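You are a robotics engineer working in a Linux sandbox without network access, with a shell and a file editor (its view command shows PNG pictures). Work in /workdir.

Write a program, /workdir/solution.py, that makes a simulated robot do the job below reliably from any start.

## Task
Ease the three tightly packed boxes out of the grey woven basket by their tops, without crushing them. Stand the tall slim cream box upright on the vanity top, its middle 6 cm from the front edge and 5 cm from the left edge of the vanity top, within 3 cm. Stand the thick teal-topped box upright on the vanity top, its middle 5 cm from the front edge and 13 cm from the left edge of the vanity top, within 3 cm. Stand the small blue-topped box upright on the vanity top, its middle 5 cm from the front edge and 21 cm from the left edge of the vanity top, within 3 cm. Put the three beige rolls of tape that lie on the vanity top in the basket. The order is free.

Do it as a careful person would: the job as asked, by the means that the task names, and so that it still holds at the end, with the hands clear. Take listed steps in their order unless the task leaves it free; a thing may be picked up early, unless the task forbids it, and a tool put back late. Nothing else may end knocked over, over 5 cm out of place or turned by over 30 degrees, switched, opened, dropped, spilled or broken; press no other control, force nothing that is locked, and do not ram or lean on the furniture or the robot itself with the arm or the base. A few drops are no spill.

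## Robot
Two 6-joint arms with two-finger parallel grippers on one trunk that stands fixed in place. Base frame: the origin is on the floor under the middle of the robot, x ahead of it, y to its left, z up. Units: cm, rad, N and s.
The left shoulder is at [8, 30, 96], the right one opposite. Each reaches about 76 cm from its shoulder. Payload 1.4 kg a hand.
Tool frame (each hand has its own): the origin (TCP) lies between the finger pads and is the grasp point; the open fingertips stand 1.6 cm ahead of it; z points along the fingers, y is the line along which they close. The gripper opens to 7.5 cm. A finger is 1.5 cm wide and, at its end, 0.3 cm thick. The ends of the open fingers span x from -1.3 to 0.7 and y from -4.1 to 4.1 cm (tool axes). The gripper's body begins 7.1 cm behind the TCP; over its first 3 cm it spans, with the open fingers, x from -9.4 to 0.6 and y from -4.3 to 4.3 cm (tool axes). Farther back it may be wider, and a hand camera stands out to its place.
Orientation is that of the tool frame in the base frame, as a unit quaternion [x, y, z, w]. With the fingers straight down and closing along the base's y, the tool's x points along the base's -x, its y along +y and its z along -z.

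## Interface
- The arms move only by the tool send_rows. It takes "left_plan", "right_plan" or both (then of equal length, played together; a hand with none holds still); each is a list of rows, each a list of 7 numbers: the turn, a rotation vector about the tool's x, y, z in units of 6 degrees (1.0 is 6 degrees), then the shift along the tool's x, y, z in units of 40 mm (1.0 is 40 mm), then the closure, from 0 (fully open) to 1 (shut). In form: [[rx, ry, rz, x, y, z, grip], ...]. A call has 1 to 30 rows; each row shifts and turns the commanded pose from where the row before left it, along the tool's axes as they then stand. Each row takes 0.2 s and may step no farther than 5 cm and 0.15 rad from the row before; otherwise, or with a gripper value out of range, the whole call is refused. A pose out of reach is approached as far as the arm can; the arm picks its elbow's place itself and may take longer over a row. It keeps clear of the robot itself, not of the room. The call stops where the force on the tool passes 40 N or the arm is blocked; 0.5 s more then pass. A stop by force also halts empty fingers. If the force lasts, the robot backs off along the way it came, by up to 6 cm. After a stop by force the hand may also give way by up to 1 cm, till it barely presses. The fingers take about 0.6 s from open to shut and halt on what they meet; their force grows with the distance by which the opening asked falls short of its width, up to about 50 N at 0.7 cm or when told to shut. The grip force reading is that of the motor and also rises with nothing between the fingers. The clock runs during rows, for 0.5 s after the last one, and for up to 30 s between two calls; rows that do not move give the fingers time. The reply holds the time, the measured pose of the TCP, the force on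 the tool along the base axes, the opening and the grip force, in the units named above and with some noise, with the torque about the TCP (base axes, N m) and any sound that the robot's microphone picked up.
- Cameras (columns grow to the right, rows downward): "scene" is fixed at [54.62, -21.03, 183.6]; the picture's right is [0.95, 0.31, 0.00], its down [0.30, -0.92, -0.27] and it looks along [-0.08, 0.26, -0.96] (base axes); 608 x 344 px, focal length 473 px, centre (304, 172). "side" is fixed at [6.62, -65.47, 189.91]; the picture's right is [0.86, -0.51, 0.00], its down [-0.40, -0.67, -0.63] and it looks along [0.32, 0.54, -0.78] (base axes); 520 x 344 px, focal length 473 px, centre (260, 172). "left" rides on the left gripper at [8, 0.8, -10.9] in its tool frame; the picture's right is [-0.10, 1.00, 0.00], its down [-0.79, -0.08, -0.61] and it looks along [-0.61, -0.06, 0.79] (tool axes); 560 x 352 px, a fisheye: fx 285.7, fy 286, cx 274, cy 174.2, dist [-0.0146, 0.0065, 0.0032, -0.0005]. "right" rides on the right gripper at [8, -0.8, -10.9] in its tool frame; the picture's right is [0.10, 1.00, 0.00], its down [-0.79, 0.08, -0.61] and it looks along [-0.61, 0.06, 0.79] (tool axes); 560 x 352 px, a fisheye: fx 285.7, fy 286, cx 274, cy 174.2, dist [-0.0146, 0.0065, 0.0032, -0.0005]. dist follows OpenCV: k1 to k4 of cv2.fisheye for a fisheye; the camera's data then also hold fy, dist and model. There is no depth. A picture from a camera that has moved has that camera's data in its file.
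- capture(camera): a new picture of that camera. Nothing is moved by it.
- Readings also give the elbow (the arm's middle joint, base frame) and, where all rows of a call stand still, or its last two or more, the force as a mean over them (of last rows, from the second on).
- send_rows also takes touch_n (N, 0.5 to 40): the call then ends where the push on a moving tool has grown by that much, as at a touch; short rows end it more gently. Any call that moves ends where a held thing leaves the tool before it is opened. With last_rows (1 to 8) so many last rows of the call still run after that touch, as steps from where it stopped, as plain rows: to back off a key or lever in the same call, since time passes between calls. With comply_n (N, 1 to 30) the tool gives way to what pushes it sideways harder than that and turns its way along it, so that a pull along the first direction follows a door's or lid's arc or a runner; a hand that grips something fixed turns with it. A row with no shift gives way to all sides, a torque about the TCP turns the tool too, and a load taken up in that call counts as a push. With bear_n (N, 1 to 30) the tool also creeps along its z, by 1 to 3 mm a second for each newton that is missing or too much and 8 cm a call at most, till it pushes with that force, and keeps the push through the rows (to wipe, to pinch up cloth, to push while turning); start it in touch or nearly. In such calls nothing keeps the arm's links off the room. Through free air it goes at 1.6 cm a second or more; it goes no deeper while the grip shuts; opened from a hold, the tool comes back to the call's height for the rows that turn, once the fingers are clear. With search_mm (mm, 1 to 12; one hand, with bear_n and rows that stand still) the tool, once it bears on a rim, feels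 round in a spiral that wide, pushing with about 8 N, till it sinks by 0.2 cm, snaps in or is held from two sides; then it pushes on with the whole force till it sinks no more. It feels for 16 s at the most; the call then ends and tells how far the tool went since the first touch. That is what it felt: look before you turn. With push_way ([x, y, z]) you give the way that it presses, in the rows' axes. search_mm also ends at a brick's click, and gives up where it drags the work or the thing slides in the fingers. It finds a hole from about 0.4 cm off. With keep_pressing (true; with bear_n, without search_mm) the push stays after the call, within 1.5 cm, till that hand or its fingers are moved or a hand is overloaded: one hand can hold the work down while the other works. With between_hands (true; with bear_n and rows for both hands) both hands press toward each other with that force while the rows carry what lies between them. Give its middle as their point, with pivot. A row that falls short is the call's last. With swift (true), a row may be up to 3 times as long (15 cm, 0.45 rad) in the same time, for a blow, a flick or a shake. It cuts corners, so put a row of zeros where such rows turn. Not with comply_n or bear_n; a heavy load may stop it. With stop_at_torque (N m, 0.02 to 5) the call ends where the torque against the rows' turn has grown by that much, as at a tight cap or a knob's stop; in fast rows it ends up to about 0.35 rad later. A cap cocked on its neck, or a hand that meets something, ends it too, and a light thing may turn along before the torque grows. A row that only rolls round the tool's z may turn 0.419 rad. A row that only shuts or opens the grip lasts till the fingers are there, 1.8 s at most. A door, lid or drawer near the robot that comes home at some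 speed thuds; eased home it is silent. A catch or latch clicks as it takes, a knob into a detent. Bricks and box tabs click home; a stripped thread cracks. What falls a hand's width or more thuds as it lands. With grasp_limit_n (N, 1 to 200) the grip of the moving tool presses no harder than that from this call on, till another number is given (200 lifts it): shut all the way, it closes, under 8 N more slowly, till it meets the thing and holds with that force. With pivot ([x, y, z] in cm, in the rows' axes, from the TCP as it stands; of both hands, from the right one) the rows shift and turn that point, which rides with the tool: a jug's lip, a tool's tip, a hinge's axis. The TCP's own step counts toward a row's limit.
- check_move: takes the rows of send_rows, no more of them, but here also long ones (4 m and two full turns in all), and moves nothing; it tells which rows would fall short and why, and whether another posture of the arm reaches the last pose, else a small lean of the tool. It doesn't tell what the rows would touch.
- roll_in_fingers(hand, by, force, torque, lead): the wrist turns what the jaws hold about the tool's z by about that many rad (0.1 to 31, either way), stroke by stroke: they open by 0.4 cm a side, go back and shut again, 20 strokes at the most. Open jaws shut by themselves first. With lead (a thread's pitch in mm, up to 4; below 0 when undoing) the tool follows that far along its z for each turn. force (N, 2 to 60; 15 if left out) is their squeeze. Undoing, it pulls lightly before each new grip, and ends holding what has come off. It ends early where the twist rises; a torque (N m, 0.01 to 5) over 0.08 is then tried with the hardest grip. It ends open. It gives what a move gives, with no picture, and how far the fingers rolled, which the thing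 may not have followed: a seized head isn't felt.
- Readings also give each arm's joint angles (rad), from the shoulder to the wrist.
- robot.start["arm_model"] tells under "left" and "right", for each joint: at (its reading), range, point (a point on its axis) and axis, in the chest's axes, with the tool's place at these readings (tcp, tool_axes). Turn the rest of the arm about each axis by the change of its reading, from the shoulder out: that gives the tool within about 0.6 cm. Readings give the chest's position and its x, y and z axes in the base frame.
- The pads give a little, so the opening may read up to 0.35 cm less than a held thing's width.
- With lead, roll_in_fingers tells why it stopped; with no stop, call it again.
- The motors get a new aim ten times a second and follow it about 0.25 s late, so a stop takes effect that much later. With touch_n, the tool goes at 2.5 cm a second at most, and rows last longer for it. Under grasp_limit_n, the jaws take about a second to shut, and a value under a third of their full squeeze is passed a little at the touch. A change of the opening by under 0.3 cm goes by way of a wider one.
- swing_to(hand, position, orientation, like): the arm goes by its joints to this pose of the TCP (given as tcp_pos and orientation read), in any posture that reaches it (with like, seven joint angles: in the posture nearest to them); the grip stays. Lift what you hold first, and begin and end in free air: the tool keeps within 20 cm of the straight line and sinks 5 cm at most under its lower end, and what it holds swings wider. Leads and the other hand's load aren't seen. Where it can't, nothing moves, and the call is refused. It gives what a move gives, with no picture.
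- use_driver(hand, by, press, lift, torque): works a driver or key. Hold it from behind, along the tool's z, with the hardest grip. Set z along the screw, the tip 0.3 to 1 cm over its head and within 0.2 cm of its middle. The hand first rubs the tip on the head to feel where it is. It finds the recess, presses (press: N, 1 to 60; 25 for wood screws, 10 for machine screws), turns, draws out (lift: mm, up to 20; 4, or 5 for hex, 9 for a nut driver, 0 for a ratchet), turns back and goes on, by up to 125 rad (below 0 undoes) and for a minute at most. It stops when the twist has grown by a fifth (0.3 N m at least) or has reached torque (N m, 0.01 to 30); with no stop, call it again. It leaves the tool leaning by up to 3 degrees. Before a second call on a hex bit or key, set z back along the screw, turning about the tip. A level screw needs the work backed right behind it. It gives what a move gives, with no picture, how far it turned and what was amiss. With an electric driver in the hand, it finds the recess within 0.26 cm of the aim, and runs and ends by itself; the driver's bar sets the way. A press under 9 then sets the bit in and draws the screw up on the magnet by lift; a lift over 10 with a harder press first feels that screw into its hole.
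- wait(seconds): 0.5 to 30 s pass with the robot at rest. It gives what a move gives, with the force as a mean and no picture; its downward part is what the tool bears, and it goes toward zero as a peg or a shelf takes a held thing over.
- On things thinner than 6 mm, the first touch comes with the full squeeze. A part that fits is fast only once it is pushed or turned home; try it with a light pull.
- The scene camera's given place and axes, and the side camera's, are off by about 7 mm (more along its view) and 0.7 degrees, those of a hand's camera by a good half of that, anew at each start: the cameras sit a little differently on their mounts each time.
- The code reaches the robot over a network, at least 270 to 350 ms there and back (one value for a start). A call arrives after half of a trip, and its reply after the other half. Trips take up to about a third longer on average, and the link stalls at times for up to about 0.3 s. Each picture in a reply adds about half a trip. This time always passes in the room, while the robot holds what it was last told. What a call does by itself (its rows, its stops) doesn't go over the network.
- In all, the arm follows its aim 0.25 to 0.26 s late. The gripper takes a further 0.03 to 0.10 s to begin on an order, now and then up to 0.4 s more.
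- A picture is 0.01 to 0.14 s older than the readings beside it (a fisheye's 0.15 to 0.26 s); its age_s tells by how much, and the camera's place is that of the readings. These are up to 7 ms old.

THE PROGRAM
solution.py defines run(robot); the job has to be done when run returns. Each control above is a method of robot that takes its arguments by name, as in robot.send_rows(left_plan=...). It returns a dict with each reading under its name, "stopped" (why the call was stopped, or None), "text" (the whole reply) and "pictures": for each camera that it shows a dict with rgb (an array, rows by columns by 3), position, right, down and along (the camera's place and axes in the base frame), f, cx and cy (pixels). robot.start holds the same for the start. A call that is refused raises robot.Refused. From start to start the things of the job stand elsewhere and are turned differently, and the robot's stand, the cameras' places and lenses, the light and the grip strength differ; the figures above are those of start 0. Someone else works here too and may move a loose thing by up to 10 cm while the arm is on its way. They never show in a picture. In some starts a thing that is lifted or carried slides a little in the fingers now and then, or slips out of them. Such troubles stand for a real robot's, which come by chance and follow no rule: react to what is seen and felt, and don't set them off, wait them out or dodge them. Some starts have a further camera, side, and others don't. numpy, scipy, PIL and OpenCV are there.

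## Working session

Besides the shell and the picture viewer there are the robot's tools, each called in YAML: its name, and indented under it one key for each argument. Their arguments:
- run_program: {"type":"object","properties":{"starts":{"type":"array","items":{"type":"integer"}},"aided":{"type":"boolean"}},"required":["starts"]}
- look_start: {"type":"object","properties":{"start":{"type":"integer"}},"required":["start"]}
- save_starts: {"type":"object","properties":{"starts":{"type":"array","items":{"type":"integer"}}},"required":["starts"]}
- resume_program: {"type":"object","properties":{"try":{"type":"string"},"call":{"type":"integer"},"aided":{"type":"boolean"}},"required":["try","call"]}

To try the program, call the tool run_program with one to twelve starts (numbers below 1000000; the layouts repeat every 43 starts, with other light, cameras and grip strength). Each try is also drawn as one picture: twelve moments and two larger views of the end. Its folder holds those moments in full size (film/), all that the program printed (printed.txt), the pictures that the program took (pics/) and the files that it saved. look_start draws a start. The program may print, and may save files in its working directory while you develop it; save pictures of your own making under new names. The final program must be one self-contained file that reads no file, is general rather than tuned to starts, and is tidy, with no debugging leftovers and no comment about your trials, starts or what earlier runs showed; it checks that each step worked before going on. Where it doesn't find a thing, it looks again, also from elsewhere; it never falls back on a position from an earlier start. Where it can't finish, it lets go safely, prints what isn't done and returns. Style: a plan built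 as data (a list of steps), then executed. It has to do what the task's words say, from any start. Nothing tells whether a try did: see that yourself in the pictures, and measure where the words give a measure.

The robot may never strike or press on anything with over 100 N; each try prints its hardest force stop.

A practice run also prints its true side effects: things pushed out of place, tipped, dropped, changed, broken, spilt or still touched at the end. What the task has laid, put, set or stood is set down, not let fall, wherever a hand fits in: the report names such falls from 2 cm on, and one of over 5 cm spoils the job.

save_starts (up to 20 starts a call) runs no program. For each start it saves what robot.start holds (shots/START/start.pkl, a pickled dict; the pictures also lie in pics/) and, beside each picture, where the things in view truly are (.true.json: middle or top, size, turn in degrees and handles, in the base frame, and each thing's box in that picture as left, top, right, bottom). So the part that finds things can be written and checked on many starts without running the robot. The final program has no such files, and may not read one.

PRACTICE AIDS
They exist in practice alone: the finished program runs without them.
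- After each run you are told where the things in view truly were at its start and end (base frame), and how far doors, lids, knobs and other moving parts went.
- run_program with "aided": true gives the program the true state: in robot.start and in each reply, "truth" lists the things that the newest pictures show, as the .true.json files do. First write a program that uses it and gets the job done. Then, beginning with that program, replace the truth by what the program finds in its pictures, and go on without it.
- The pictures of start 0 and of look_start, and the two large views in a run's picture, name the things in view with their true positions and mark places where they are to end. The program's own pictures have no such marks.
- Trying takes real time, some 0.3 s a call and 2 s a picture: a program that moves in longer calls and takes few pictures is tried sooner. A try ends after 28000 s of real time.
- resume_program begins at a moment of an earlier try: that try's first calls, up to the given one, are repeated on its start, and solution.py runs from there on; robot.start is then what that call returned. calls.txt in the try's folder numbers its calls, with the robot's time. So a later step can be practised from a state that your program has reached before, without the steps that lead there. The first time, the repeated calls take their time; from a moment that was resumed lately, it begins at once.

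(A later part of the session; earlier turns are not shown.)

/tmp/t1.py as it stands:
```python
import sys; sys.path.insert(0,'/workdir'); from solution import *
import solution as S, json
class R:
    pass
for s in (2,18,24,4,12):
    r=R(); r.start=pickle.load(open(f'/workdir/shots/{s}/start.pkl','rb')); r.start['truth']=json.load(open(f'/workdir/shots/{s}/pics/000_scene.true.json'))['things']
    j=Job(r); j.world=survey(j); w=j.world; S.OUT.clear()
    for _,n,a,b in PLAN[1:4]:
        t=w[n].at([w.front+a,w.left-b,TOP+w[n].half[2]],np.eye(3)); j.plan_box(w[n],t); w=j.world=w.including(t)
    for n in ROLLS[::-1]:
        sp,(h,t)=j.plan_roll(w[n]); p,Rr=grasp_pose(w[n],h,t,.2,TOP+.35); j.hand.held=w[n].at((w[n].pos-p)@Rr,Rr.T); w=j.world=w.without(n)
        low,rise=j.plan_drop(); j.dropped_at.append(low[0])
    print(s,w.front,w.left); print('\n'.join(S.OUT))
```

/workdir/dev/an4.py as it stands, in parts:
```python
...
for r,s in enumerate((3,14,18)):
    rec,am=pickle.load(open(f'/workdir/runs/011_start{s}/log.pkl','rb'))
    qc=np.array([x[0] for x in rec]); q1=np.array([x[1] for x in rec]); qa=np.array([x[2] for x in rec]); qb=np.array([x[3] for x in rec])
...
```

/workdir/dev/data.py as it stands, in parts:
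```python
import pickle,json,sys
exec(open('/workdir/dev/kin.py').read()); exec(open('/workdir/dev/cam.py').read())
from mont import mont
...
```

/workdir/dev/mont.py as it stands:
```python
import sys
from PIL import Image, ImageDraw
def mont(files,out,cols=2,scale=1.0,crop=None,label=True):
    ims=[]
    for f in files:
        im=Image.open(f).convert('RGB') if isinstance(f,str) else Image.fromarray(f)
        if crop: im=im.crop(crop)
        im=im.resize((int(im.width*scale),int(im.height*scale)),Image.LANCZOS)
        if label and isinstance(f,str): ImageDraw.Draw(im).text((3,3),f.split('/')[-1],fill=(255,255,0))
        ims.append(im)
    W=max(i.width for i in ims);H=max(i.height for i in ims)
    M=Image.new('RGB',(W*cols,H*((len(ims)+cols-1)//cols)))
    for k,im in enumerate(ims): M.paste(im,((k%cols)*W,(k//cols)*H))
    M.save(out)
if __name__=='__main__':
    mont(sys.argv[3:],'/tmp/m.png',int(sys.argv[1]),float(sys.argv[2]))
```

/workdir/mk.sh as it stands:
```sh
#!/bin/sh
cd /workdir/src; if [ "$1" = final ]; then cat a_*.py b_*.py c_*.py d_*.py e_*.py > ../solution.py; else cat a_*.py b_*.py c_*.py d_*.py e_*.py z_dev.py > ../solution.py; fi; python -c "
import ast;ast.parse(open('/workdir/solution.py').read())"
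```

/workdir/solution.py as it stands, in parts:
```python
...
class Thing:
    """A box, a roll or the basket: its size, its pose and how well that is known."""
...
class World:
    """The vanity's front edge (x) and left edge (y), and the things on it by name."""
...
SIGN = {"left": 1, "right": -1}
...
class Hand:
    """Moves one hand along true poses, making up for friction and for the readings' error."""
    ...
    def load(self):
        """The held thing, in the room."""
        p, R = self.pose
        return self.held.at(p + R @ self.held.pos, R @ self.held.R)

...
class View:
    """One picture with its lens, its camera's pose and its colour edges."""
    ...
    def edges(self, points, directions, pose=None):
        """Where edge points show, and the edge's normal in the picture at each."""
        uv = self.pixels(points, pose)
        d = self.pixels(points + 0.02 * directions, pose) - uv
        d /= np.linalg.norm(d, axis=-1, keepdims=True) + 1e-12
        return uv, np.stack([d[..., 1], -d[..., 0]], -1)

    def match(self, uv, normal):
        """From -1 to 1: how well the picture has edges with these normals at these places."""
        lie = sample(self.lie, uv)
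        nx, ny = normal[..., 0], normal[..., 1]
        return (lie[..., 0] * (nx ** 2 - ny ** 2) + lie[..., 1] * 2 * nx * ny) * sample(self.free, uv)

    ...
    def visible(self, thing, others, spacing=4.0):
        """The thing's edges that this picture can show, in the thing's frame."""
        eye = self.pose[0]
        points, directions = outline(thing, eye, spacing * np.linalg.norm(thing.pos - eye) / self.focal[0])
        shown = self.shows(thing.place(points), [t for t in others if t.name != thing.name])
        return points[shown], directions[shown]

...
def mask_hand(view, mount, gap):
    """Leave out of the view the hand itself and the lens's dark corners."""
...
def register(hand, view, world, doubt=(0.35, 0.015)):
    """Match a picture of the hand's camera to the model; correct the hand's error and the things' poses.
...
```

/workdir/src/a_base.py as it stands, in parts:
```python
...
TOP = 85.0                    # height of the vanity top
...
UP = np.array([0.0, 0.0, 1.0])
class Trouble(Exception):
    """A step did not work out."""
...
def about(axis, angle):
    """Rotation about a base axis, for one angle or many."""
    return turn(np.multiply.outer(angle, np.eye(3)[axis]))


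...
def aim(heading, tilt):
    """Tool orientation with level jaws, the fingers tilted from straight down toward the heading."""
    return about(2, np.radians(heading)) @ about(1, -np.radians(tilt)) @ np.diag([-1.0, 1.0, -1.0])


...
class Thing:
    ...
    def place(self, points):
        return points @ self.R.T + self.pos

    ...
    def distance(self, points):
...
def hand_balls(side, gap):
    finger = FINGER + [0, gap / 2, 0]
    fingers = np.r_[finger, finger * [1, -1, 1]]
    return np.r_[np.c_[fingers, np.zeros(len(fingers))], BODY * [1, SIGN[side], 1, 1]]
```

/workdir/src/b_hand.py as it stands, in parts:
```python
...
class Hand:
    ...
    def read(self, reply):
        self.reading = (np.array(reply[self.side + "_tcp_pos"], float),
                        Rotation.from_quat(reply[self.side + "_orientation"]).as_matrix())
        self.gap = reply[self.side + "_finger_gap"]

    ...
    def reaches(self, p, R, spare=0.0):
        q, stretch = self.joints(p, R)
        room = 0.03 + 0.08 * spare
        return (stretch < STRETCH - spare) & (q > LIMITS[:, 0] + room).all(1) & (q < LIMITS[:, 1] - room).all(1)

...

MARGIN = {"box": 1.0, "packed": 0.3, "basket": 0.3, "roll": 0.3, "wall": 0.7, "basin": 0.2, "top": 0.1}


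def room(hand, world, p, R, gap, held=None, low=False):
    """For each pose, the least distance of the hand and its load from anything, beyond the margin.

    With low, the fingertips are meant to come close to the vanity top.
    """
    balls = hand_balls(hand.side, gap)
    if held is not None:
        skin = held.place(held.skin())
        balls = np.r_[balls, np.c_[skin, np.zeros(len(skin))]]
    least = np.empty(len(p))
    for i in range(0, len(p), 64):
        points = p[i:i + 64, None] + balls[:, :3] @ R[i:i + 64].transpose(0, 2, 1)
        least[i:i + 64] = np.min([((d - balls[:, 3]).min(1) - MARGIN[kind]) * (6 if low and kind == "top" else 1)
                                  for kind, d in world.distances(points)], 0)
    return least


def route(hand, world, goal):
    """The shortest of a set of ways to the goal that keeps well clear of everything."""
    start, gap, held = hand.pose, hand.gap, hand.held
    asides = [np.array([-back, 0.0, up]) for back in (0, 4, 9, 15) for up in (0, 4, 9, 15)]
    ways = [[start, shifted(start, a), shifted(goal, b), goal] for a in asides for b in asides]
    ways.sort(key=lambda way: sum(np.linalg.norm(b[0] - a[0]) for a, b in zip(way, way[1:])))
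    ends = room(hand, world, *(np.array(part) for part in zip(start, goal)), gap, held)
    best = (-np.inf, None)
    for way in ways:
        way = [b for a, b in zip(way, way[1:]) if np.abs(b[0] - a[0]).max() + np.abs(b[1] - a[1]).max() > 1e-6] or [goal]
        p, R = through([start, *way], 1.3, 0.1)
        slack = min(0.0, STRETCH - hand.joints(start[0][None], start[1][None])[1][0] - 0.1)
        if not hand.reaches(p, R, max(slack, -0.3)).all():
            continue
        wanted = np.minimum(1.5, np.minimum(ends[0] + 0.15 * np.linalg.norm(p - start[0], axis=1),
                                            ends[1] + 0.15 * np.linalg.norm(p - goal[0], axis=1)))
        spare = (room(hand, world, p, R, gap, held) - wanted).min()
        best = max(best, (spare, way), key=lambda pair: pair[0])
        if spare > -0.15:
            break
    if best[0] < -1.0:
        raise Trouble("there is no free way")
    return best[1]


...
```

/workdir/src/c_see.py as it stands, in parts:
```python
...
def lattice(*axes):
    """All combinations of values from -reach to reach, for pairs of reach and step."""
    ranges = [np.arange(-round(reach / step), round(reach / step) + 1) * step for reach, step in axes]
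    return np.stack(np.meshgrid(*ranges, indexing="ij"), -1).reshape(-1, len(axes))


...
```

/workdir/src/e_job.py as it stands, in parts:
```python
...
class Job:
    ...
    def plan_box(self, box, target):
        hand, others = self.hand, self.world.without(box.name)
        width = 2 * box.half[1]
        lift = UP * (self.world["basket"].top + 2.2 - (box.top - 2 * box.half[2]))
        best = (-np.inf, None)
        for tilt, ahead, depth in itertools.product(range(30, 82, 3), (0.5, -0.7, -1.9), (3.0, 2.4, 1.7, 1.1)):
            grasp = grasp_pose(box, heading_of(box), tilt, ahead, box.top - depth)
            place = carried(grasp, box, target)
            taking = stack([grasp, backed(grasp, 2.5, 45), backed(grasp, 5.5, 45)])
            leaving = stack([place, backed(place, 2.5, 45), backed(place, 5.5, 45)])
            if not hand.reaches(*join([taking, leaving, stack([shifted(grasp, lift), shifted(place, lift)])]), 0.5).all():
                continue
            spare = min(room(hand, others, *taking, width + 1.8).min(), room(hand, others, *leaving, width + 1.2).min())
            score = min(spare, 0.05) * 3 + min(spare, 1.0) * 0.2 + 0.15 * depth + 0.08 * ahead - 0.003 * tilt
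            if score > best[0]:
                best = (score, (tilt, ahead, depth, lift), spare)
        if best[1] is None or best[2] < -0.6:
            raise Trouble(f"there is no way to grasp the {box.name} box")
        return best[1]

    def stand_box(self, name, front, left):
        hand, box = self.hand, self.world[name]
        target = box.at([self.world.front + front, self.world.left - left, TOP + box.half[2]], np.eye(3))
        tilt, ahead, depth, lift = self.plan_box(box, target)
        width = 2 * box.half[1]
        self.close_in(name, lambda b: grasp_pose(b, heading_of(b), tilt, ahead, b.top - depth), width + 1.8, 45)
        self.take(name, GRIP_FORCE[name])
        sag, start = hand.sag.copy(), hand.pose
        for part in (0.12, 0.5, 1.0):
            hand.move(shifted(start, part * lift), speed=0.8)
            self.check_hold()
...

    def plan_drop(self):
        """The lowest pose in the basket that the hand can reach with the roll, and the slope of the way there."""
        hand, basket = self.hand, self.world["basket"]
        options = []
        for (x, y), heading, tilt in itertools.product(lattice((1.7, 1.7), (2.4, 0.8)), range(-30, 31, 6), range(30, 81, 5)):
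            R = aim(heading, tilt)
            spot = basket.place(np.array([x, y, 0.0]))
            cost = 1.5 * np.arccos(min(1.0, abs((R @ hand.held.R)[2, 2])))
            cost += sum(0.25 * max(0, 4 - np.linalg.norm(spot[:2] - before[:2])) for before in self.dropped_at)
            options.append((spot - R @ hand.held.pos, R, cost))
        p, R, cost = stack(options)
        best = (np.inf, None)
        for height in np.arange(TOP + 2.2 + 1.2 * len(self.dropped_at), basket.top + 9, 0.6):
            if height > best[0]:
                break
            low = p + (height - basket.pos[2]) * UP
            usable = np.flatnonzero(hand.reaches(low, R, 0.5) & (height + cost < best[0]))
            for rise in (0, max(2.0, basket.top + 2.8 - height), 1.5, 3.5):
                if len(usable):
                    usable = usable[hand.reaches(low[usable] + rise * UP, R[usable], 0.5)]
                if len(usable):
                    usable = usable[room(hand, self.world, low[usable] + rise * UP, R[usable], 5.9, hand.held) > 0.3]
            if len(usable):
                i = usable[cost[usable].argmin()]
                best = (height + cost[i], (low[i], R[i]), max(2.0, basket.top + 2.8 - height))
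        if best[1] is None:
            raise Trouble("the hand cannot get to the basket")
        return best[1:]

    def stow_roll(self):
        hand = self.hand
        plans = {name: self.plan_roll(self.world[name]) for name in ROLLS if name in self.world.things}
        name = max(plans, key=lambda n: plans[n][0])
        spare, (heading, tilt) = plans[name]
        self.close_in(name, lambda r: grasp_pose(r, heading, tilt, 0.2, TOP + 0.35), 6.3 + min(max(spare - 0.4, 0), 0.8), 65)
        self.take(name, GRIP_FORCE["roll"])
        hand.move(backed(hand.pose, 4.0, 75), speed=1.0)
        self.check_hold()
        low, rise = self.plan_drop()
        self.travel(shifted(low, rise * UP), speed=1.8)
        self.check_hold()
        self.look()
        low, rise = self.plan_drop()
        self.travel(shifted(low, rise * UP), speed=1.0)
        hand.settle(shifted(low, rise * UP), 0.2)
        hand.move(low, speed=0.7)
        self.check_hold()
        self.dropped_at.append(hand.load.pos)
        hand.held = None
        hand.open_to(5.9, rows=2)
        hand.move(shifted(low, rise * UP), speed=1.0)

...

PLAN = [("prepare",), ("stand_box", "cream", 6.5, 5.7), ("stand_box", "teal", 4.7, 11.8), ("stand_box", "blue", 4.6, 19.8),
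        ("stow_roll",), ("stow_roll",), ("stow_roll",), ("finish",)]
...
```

```bash
cd /workdir/src && python - <<'E'
s=open('e_job.py').read()
a=s.index('    def plan_drop(self):'); b=s.index('    def stow_roll(self):')
s=s[:a]+'''    def plan_drop(self):
        """The lowest pose in the basket that the hand can reach with the roll, and how far above it to begin."""
        hand, basket = self.hand, self.world["basket"]
        spots = basket.place(np.c_[lattice((1.7, 0.85), (2.4, 0.6)), np.zeros(45)])
        R = np.array([aim(heading, tilt) for heading in range(-30, 31, 5) for tilt in range(30, 86, 4)])
        spots, R = np.repeat(spots, len(R), 0), np.tile(R, (len(spots), 1, 1))
        p = spots - R @ hand.held.pos
        near = hand.reaches(p + 4 * UP, R, 0.2)
        spots, p, R = spots[near], p[near], R[near]
        sink = np.minimum(headroom(hand, self.world, p, R, 5.9, hand.held), basket.pos[2] - TOP - 1.8 - 1.4 * len(self.dropped_at))
        p = p - sink[:, None] * UP
        rise = np.maximum(2.0, basket.top + 2.6 - (basket.pos[2] - sink))
        cost = 1.5 * np.arccos(np.abs((R @ hand.held.R)[:, 2, 2]).clip(0, 1)) - sink + 0.1 * np.linalg.norm(spots - basket.pos, axis=1)
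        for before in self.dropped_at:
            cost += 0.2 * np.maximum(0, 4 - np.linalg.norm(spots[:, :2] - before[:2], axis=1))
        cost[~(hand.reaches(p, R, 0.5) & hand.reaches(p + rise[:, None] * UP, R, 0.5))] = np.inf
        if not np.isfinite(cost).any():
            raise Trouble("the hand cannot get to the basket")
        best = cost.argmin()
        return (p[best], R[best]), rise[best]

'''+s[b:]
s=s.replace("def stand_box(self, name, front, left):","def stand_box(self, name, front, left, yaw):").replace("TOP + box.half[2]], np.eye(3))","TOP + box.half[2]], about(2, np.radians(yaw)))")
s=s.replace('("stand_box", "cream", 6.5, 5.7), ("stand_box", "teal", 4.7, 11.8), ("stand_box", "blue", 4.6, 19.8)','("stand_box", "cream", 6.0, 5.1, 6), ("stand_box", "teal", 4.7, 12.0, 0), ("stand_box", "blue", 4.6, 19.8, 0)')
s=s.replace("width + 1.8","width + 1.3").replace("width + 1.2","width + 0.9").replace("range(30, 82, 3), (0.5, -0.7, -1.9)","range(30, 91, 3), (1.5, 0.5, -0.7, -1.9)")
s=s.replace("0.08 * ahead","0.08 * min(ahead, 0.5)")
open('e_job.py','w').write(s)
s=open('b_hand.py').read()
s=s.replace('"box": 1.0','"box": 0.7').replace('"wall": 0.7','"wall": 0.5')
s=s.replace('''def room(hand, world, p, R, gap, held=None, low=False):''','''def loaded_balls(hand, gap, held):
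    skin = np.zeros((0, 3)) if held is None else held.place(held.skin())
    return np.r_[hand_balls(hand.side, gap), np.c_[skin, np.zeros(len(skin))]]


def room(hand, world, p, R, gap, held=None, low=False):''')
s=s.replace('''    balls = hand_balls(hand.side, gap)
    if held is not None:
        skin = held.place(held.skin())
        balls = np.r_[balls, np.c_[skin, np.zeros(len(skin))]]
''','''    balls = loaded_balls(hand, gap, held)
''')
s=s.replace('''def route(hand''','''def headroom(hand, world, p, R, gap, held):
    """For each pose, how far below it the hand and its load can get when they come straight down."""
    balls = loaded_balls(hand, gap, held)
    balls = balls[balls[:, 0] > -4.5]
    cell, corner = 0.15, np.array([world.front - 25, world.left - 60])
    floor = np.dstack([np.moveaxis(np.indices((450, 450)), 0, -1) * cell + corner, np.zeros((450, 450))])
    sink = np.full(len(p), np.inf)
    for radius in np.unique(balls[:, 3]):
        heights = np.where(floor[..., 0] > world.front - 1 - radius, TOP + 1.0, 0.0)
        heights[floor[..., 1] > world.left - 2 - radius] = 200
        for thing in world.things.values():
            margin = MARGIN[thing.kind] + 0.25
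            over = thing.distance(floor + thing.pos[2] * UP) < margin + radius
            heights[over] = np.maximum(heights[over], thing.top + margin)
        points = p[:, None] + balls[balls[:, 3] == radius, :3] @ R.transpose(0, 2, 1)
        i, j = np.moveaxis(np.rint((points[..., :2] - corner) / cell).astype(int).clip(0, 449), -1, 0)
        sink = np.minimum(sink, (points[..., 2] - radius - heights[i, j]).min(1))
    return sink


def route(hand''')
open('b_hand.py','w').write(s)
E
../mk.sh; sed -i 's/for _,n,a,b in PLAN/for _,n,a,b,yw in PLAN/; s/np.eye(3)); j.plan_box/about(2,np.radians(yw))); j.plan_box/' /tmp/t1.py; python /tmp/t1.py
```

```text
2 52.0 25.0
  plan_box (75, 0.5, 3.0) 0.4s
  plan_box (69, 0.5, 3.0) 0.5s
  plan_box (69, 0.5, 1.1) 0.5s
  plan_roll roll 3 [54.6 -13.3 85.8] 0.99 (-10, 50) 0.2s
  plan_drop [-1.7 -1.5 94.4] az 20 tilt 66 0.7s
  plan_roll roll 2 [54.7 -3.5 85.8] 1.38 (-10, 50) 0.2s
  plan_drop [-0.8 -1.0 94.4] az 25 tilt 70 0.5s
  plan_roll roll 1 [60.5 -2.5 85.8] 0.35 (0, 75) 0.1s
  plan_drop [0.7 -1.1 94.5] az 25 tilt 74 0.4s
18 57.0 30.0
  plan_box (78, 0.5, 3.0) 0.2s
  plan_box (72, 0.5, 2.4) 0.4s
  plan_box (72, 0.5, 1.1) 0.4s
  plan_roll roll 3 [60.9 -3.9 85.8] 1.06 (-50, 50) 0.2s
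  plan_drop [-2.5 -2.2 94.8] az 25 tilt 70 0.7s
  plan_roll roll 2 [59.7 3.0 85.8] 1.26 (5, 50) 0.2s
  plan_drop [-2.5 -2.2 94.8] az 25 tilt 70 0.5s
  plan_roll roll 1 [65.5 4.0 85.8] 0.82 (20, 60) 0.2s
  plan_drop [-0.1 -2.9 95.2] az 25 tilt 78 0.5s
24 52.0 15.0
  plan_box (87, 0.5, 3.0) 0.2s
  plan_box (75, 0.5, 3.0) 0.4s
  plan_box (84, 0.5, 1.1) 0.3s
  plan_roll roll 3 [55.5 -21.0 85.8] 1.3 (-10, 75) 0.1s
  plan_drop [-2.8 -2.3 100.4] az -5 tilt 70 0.7s
  plan_roll roll 2 [54.7 -12.6 85.8] 1.02 (-10, 55) 0.1s
  plan_drop [-2.6 -1.2 100.4] az 0 tilt 70 0.5s
  plan_roll roll 1 [60.5 -11.6 85.8] 0.66 (10, 75) 0.1s
  plan_drop [-2.8 1.6 100.7] az 10 tilt 70 0.4s
4 47.0 25.0
  plan_box (66, 0.5, 3.0) 0.5s
  plan_box (69, 0.5, 3.0) 0.7s
  plan_box (60, 0.5, 1.1) 0.6s
  plan_roll roll 3 [50.9 -10.7 85.8] 0.99 (-25, 35) 0.2s
  plan_drop [-0.6 -0.9 93.5] az 25 tilt 58 0.8s
  plan_roll roll 2 [49.7 -3.5 85.8] 1.38 (-10, 50) 0.3s
  plan_drop [-0.6 -0.9 93.8] az 25 tilt 58 0.6s
  plan_roll roll 1 [55.5 -2.5 85.8] 0.35 (0, 75) 0.2s
  plan_drop [0.8 -0.5 93.8] az 30 tilt 66 0.5s
12 57.0 20.0
  plan_box (90, -0.7, 3.0) 0.1s
  plan_box (81, 0.5, 3.0) 0.3s
  plan_box (87, -0.7, 1.1) 0.2s
  plan_roll roll 3 [59.0 -16.2 85.8] 1.25 (-10, 65) 0.1s
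  plan_drop [-2.8 -1.7 100.6] az -5 tilt 74 0.5s
  plan_roll roll 2 [59.7 -8.5 85.8] 1.38 (-10, 50) 0.1s
  plan_drop [-2.7 -2.3 100.4] az -5 tilt 74 0.5s
  plan_roll roll 1 [65.5 -7.5 85.8] 0.35 (0, 75) 0.1s
  plan_drop [-2.8 2.2 100.8] az 10 tilt 74 0.5s
```

run_program:
  starts: [2]
  aided: true

```text
start 2: the program ran to its end; ended at 272 s after 169 calls; force stops 0; side effects: none; picture: runs/012_start2/film.png
truly, at the start (base frame, cm): scent refill box middle [67.2, 6.2, 94.5], turned 0.0 degrees; vanity top left end top [66.0, 13.5, 85.0], turned -90.0 degrees; cotton buds box middle [67.2, 10.6, 92.8], turned 0.0 degrees; gauze box middle [67.2, 3.3, 90.3], turned 0.0 degrees; plaster tape roll middle [60.5, -2.5, 85.8], turned -90.0 degrees; woven basket middle [67.2, 7.5, 89.4], turned -90.0 degrees; plaster tape roll middle [54.7, -3.5, 85.8], turned -90.0 degrees; plaster tape roll middle [54.6, -13.3, 85.8], turned -3.0 degrees; hand brush middle [45.2, 53.2, 74.8], turned -90.0 degrees; dustpan middle [48.2, 53.2, 73.6], turned -90.0 degrees; candle glass middle [59.8, 40.8, 111.7], turned -90.0 degrees; hand cream sachet middle [65.0, -60.0, 85.2], turned -90.0 degrees; first aid tin middle [56.2, 51.8, 111.1], turned -90.0 degrees; room spray bottle middle [60.4, 28.3, 117.9], turned -160.0 degrees; squeezed toothpaste tube middle [56.9, -69.0, 85.9], turned -90.0 degrees; first aid tin lid middle [56.2, 51.8, 115.5], turned to -0.0 degrees (shut 0.0, open 100.0)
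truly, at the end (base frame, cm): scent refill box middle [58.4, 19.8, 94.1], turned 6.0 degrees; vanity top left end top [66.0, 13.5, 85.0], turned -90.0 degrees; cotton buds box middle [57.1, 13.0, 92.4], turned 0.0 degrees; gauze box middle [56.6, 5.1, 89.9], turned -1.0 degrees; plaster tape roll middle [68.7, 9.8, 86.2], turned -95.0 degrees; woven basket middle [67.0, 7.7, 89.4], turned -91.0 degrees; plaster tape roll middle [65.3, 6.0, 86.2], turned -62.0 degrees; plaster tape roll middle [68.9, 4.4, 87.2], turned 35.0 degrees; room spray bottle middle [60.4, 28.3, 117.9], turned -160.0 degrees; spray trigger middle [59.5, 30.8, 123.8], turned to -0.0 degrees (shut 0.0, open 22.0); candle glass middle [59.8, 40.8, 111.7], turned -90.0 degrees; squeezed toothpaste tube middle [56.9, -69.0, 85.9], turned -90.0 degrees
truly, parts that move: first aid tin lid turns from 0 (shut) to 100 (open) degrees: -0 at the start, -0 to -0 on the way, -0 at the end; spray trigger turns from 0 (shut) to 22 (open) degrees: -0 at the start, -0 to -0 on the way, -0 at the end; soap dispenser pump slides from 0 (shut) to 14 (open) mm: -0 at the start, -0 to -0 on the way, -0 at the end; heater stop valve turns from 0 (shut) to 90 (open) degrees: 90 at the start, 90 to 90 on the way, 90 at the end; left vanity door turns from 0 (shut) to 88 (open) degrees: 0 at the start, 0 to 0 on the way, 0 at the end; basin tap lever turns from 0 (shut) to 25 (open) degrees: -0 at the start, -0 to -0 on the way, -0 at the end; basin tap heat collar turns from 45 (shut) to -45 (open) degrees: 0 at the start, 0 to 0 on the way, 0 at the end
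```

```bash
cd /workdir/runs; cat $(ls -d */ | tail -1)log.txt | cut -c1-210
```

```text
== prepare t0
== stand_box cream 6.0 5.1 6 t7
  plan_box (75, 0.5, 3.0) 0.3s
  look#1 t14 at [62.4 6.3 105.6] err [-0.3 0.2 0.0] [1.1 -0.1 -1.0]  cm:0.61[0.0 -0.0] tl:0.63[-0.0 -0.0]
  look#2 t16 at [64.6 6.1 103.6] err [-0.5 -0.1 -0.0] [1.4 -0.3 -1.2]  cm:0.70[0.0 -0.0] tl:0.72[0.0 0.0] be:0.61[-0.0 0.0]
  look#3 t18 at [66.4 6.2 101.6] err [-0.4 -0.0 -0.0] [1.3 -0.3 -1.3]  cm:0.75[0.0 -0.0] tl:0.75[0.0 0.0] be:0.69[-0.1 0.0] bt:0.38[-0.0 0.0]
  take cream gap 2.94
    move [66.6 6.2 103.1] left [0.19 -0.05 0.89] gap 2.94 {'speed': 0.8}
    move [66.6 6.2 107.1] left [0.12 -0.02 0.77] gap 2.94 {'speed': 0.8}
      ~cream [67.1, 6.2, 104.8] 0.0 1
  look#4 t27 at [66.5 6.2 112.1] err [-0.4 -0.0 -0.0] [1.3 -0.3 -1.3] 
      ~cream [57.8, 19.9, 95.9] 6.0 0
  look#5 t36 at [57.2 19.9 103.1] err [-0.5 -0.0 0.0] [1.1 -0.6 -1.4]  tl:0.77[0.0 -0.0] be:0.65[-0.1 0.0] bt:0.37[0.0 0.1]
    move [57.4 19.9 100.6] left [-0.30 -0.09 -0.72] gap 2.94 {'speed': 0.4, 'free': False}
      ~cream [58.4, 19.8, 94.1] 6.0 0
  look#6 t47 at [54.0 19.7 105.4] err [-0.4 0.1 0.1] [1.4 -0.4 -1.2]  tl:0.77[0.0 -0.0] be:0.64[-0.1 0.0] bt:0.52[-0.0 0.1] cm:0.62[0.1 0.0]
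== stand_box teal 4.7 12.0 0 t47
  plan_box (78, 0.5, 3.0) 0.5s
  look#7 t53 at [62.6 10.6 102.0] err [-0.3 0.0 0.0] [1.4 -0.2 -1.2]  tl:0.74[0.1 0.0] be:0.71[-0.1 -0.0] bt:0.53[-0.0 0.0] cm:0.79[0.0 0.0]
  look#8 t55 at [64.5 10.5 100.0] err [-0.4 -0.0 0.0] [1.4 -0.6 -1.0]  tl:0.76[0.0 0.0] be:0.69[-0.1 -0.0] bt:0.61[0.0 0.0] cm:0.81[-0.0 0.1]
  look#9 t58 at [66.3 10.7 98.2] err [-0.4 -0.0 0.1] [1.3 -0.7 -0.9]  tl:0.73[0.0 0.0] be:0.74[-0.0 -0.1] bt:0.72[-0.0 0.1] cm:0.79[-0.0 0.1]
  take teal gap 5.31
    move [66.4 10.6 99.7] left [0.13 -0.02 1.04] gap 5.31 {'speed': 0.8}
    move [66.4 10.6 103.7] left [0.25 0.04 1.45] gap 5.31 {'speed': 0.8}
    move [66.4 10.6 109.0] left [0.00 -0.10 1.33] gap 5.31 {'speed': 0.8}
      ~teal [67.1, 10.7, 102.1] 0.0 1
      ~blue [66.8, 3.5, 90.3] 0.0 0
      ~basket [66.8, 7.7, 89.4] -90.0 0
  look#10 t67 at [66.4 10.7 107.7] err [-0.4 -0.1 0.1] [1.3 -0.5 -1.0]  cm:0.77[-0.0 0.1]
    move [66.4 10.6 109.0] left [0.11 0.18 0.53] gap 5.31 {'speed': 1.0}
      ~teal [56.6, 13.1, 94.3] 0.0 0
  look#11 t78 at [55.6 13.2 99.8] err [-0.6 0.0 -0.0] [1.3 -0.4 -0.9]  be:0.54[0.4 -0.3] bt:0.62[0.4 -0.1] cm:0.68[-0.0 0.1]
    move [55.8 13.0 97.2] left [-0.23 -0.10 -0.69] gap 5.31 {'speed': 0.4, 'free': False}
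      ~teal [57.1, 13.0, 92.4] 0.0 0
  look#12 t89 at [52.4 13.2 102.3] err [-0.5 0.2 0.1] [1.4 -0.4 -0.9]  be:0.67[0.3 -0.2] bt:0.43[0.2 -0.2] cm:0.56[-0.0 0.0] tl:0.73[-0.2 0.0]
== stand_box blue 4.6 19.8 0 t89
  plan_box (72, 1.5, 1.1) 0.5s
    move [63.5 3.3 99.2] left [0.13 -0.12 0.51] gap 3.81 {'speed': 1.0}
  look#13 t100 at [63.6 3.0 98.7] err [-0.4 0.0 -0.2] [1.4 0.0 -1.1]  be:0.62[0.3 -0.2] bt:0.68[0.1 -0.1] tl:0.73[-0.1 -0.1]
  look#14 t102 at [65.5 3.2 97.1] err [-0.4 -0.1 -0.1] [1.2 -0.1 -1.0]  be:0.52[0.3 -0.1] bt:0.64[0.1 -0.1] tl:0.78[-0.1 -0.1]
  look#15 t108 at [67.4 3.5 95.1] err [-0.4 -0.1 -0.2] [1.2 -0.1 -0.9]  be:0.50[0.3 -0.1] bt:0.72[0.1 -0.1] tl:0.81[-0.1 -0.1]
  look#16 t109 at [67.5 3.6 95.4] err [-0.3 0.1 -0.2] [1.2 -0.1 -0.9]  be:0.45[0.3 -0.2] bt:0.71[0.1 -0.2] tl:0.79[-0.1 -0.1]
  look#17 t114 at [67.6 3.3 95.6] err [-0.3 0.1 -0.3] [1.3 -0.0 -0.8]  be:0.33[0.3 -0.2] bt:0.75[0.1 -0.2] tl:0.79[-0.1 -0.1]
  take blue gap 2.3
    move [67.5 3.3 96.5] left [0.09 -0.03 0.85] gap 2.3 {'speed': 0.8}
    move [67.5 3.3 100.6] left [0.07 0.04 0.55] gap 2.3 {'speed': 0.8}
      ~blue [66.9, 3.4, 101.0] -1.0 1
  look#18 t124 at [67.5 3.4 105.9] err [-0.3 0.1 -0.3] [1.3 -0.0 -0.8] 
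      ~blue [56.0, 5.3, 91.9] -1.0 1
  look#19 t130 at [56.7 5.2 96.9] err [-0.3 0.0 -0.0] [1.3 -0.2 -0.8]  r1:0.36[0.0 -0.0] bt:0.51[0.1 -0.2] cm:0.81[-0.1 0.0] tl:0.82[-0.1 -0.1]
    move [56.9 5.2 94.5] left [-0.12 0.02 -0.51] gap 2.3 {'speed': 0.4, 'free': False}
    move [56.9 5.2 94.1] left [-0.20 0.23 -0.86] gap 2.3 {'speed': 0.4, 'free': False}
      ~blue [56.6, 5.1, 89.9] -1.0 0
  look#20 t141 at [53.3 4.9 98.9] err [-0.2 0.1 -0.1] [1.4 -0.3 -0.6]  bt:0.38[0.1 -0.2] cm:0.83[-0.1 0.0] tl:0.80[-0.1 -0.1] be:0.65[0.2 -0.1]
== stow_roll t141
  plan_roll roll 1 [60.5 -2.5 85.8] 0.27 (5, 65) 0.2s
  plan_roll roll 2 [54.7 -3.5 85.8] 1.28 (-10, 50) 0.2s
  plan_roll roll 3 [54.6 -13.3 85.8] 1.24 (-15, 50) 0.1s
  look#21 t147 at [51.7 -3.2 91.8] err [-0.3 -0.1 -0.1] [0.7 -0.2 -1.0]  r1:0.64[0.0 -0.1] bt:0.56[0.1 -0.1] r2:0.65[0.0 -0.1] r3:0.73[0.1 -0.1] tl:0.84[-0.1 -0.0] be:0.67[0.2 -0.1]
  look#22 t149 at [53.2 -3.1 89.2] err [-0.3 -0.1 -0.1] [0.5 -0.1 -1.1]  r1:0.61[0.0 -0.1] bt:0.44[0.1 -0.1] r2:0.64[0.0 -0.1] r3:0.71[0.1 -0.1] tl:0.83[-0.1 -0.0] be:0.70[0.2 -0.1]
  look#23 t155 at [54.0 -3.3 86.6] err [-0.3 0.1 -0.2] [0.6 -0.2 -0.5]  r1:0.62[0.0 -0.1] r2:0.63[-0.0 -0.1] r3:0.64[0.1 -0.2] tl:0.81[-0.1 -0.0] be:0.68[0.2 -0.0]
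  look#24 t160 at [54.2 -3.5 86.9] err [-0.2 0.1 -0.2] [0.6 -0.2 -0.8]  r1:0.57[0.0 -0.0] r2:0.64[-0.0 -0.1] r3:0.64[0.1 -0.2] tl:0.76[-0.1 -0.0] be:0.68[0.2 -0.0]
  take roll 2 gap 5.02
  plan_drop [-1.7 -1.0 94.6] az 25 tilt 70 0.6s
      ~roll [66.3, 6.8, 96.5] 20
  look#25 t172 at [65.5 6.5 97.2] err [-0.2 -0.1 -0.2] [1.0 0.5 -1.1]  bt:0.56[0.1 -0.0] tl:0.78[-0.0 0.0] be:0.71[0.2 -0.0]
  plan_drop [-2.5 -2.1 94.7] az 20 tilt 62 0.7s
== stow_roll t180
  plan_roll roll 1 [60.5 -2.5 85.8] 0.26 (5, 65) 0.2s
  plan_roll roll 3 [54.7 -13.5 85.8] 1.1 (-15, 50) 0.1s
      ~roll [65.6, 6.0, 86.2] 0
  look#26 t187 at [51.9 -12.6 91.9] err [-0.2 -0.1 -0.2] [0.7 -0.0 -1.4]  r1:0.67[-0.0 -0.1] bt:0.53[0.1 -0.0] r3:0.62[0.2 -0.1] be:0.78[0.2 -0.0]
  look#27 t190 at [53.2 -13.2 89.2] err [-0.2 -0.1 -0.2] [0.7 -0.2 -1.3]  r1:0.66[0.0 -0.1] bt:0.58[0.1 -0.0] r3:0.64[0.1 -0.2] be:0.79[0.2 -0.0]
  look#28 t195 at [54.3 -13.3 86.6] err [-0.1 0.1 -0.3] [0.7 -0.1 -1.2]  r1:0.55[-0.0 -0.1] bt:0.58[0.0 0.0] r3:0.56[0.1 -0.2] be:0.74[0.2 0.0]
  look#29 t197 at [54.3 -13.2 86.9] err [0.0 0.2 -0.4] [0.7 -0.1 -1.1]  r1:0.58[-0.0 -0.1] bt:0.60[0.0 0.0] r3:0.57[0.1 -0.2] be:0.75[0.2 -0.0]
  take roll 3 gap 4.99
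  plan_drop [-1.8 -1.1 94.6] az 25 tilt 70 0.5s
      ~roll [66.0, 6.7, 97.2] 18
  look#30 t210 at [64.9 6.1 98.4] err [-0.3 -0.1 -0.1] [0.7 0.4 -1.0]  bt:0.57[0.6 -0.3] tl:0.79[0.0 0.1] be:0.74[0.2 -0.0]
  plan_drop [-1.8 -1.5 94.4] az 20 tilt 66 0.6s
== stow_roll t218
  plan_roll roll 1 [60.5 -2.6 85.8] 0.39 (0, 65) 0.1s
      ~roll [68.9, 5.3, 87.3] 27
  look#31 t224 at [57.1 -2.6 91.5] err [-0.3 0.0 -0.1] [0.9 0.3 -1.1]  r1:0.66[-0.0 -0.1] bt:0.59[0.9 -0.0] tl:0.81[-0.0 0.0] be:0.74[0.2 -0.0]
  look#32 t229 at [58.6 -2.8 89.1] err [-0.2 0.1 -0.2] [0.8 0.1 -1.0]  r1:0.66[0.0 -0.1] bt:0.59[0.8 -0.0] tl:0.69[-0.0 -0.0] be:0.76[0.2 -0.0]
  look#33 t235 at [59.5 -2.7 86.4] err [-0.3 0.2 -0.6] [1.0 2.3 -0.9]  r1:0.51[0.0 -0.2] bt:0.72[0.9 0.0] tl:0.62[0.1 1.1] be:0.60[0.2 0.0]
  look#34 t240 at [59.6 -2.7 86.3] err [-0.3 0.2 -0.9] [1.1 6.0 -1.4]  r1:0.54[0.0 -0.2] bt:0.72[0.9 0.3] tl:0.68[0.1 0.7] be:0.54[0.2 -0.0]
  look#35 t245 at [59.4 -2.8 86.0] err [-0.5 -0.1 -1.5] [1.1 9.2 -1.7]  r1:0.36[0.0 -0.2] bt:0.41[0.8 0.5] tl:0.58[0.0 0.5] be:0.33[0.2 -0.0]
  take roll 1 gap 5.12
    move [58.4 -2.7 89.9] left [0.17 0.00 0.46] gap 5.12 {'speed': 1.0}
  plan_drop [-0.9 -0.5 94.1] az 30 tilt 66 0.6s
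    move [66.9 7.7 96.5] left [-0.04 -0.06 -0.53] gap 5.12 {'speed': 1.8}
      ~roll [68.1, 8.0, 97.0] 6
  look#36 t258 at [66.8 8.0 97.3] err [-0.7 0.2 -1.3] [1.5 9.0 -1.9]  bt:0.13[0.8 0.5] tl:0.61[0.3 1.2] be:0.42[0.2 -0.1]
  plan_drop [-0.1 -1.7 94.4] az 25 tilt 66 0.6s
    move [67.7 6.5 96.5] left [0.06 0.10 0.50] gap 5.92 {'speed': 1.0}
== finish t267
    move [38.0 5.2 106.0] left [-0.03 -0.25 -0.46] gap 5.92 {'speed': 2.5}
end t 271.3
```

```bash
cd /workdir/dev; cat > rp.py <<'E'
import sys,glob,os; sys.path[:0]=['/workdir','/workdir/dev']
from solution import *
import solution as S
from mont import mont
np.set_printoptions(precision=2,suppress=True,linewidth=170)
def rundir(r): return sorted(glob.glob(f'/workdir/runs/*{r}'))[-1]
def getlog(r): return pickle.load(open(rundir(r)+'/log.pkl','rb'))
def mk(d):
    t=Thing.__new__(Thing); t.__dict__.update(copy.deepcopy(d)); return t
def state(e,side='left'):
    h=Hand.__new__(Hand); h.side=e['cam'] if e['cam'] in SIGN else side; h.__dict__.update(copy.deepcopy(e['hand'])); h.held=h.held and mk(h.held)
    w=e['world'] and World(e['world'][0],e['world'][1],[mk(d) for d in e['world'][2]])
    return h,w
def overlay(v,things,sc=2,flip=True,extra=None):
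    im=cv2.resize(v.rgb,None,fx=sc,fy=sc,interpolation=cv2.INTER_CUBIC); im=(255*(im/255.)**.75).astype(np.uint8)
    for t in things:
        P,T=v.visible(t,things)
        if len(P):
            uv,n=v.edges(t.place(P),T@t.R.T); m=v.match(uv,n)
            for (u,w),x in zip(uv,m): cv2.circle(im,(int((u+.5)*sc),int((w+.5)*sc)),1 if sc>1 else 0,(0,255,0) if x>.3 else (255,0,0),-1)
    return np.ascontiguousarray(im[::-1,::-1]) if flip else im
def after(Lg,k,sc=1.5):
    e=Lg[k]; h,w=state(e); v=View(e['pic'])
    if e['cam'] not in SIGN: return overlay(v,list(w.things.values()) if w else [],sc,False)
    mask_hand(v,h.mount,h.gap); r=register(h,v,w); return overlay(v,list(w.things.values())+([h.load] if h.held else []),sc)
if __name__=='__main__':
    Lg=getlog(sys.argv[1]); ks=[int(a) for a in sys.argv[2:]]
    mont([after(Lg,k,1.5 if len(ks)<=4 else 1) for k in ks],'/tmp/m.png',2 if len(ks)<=4 else 3)
E
python rp.py 012_start2 31 33 35 36
```

```text
(no output)
```

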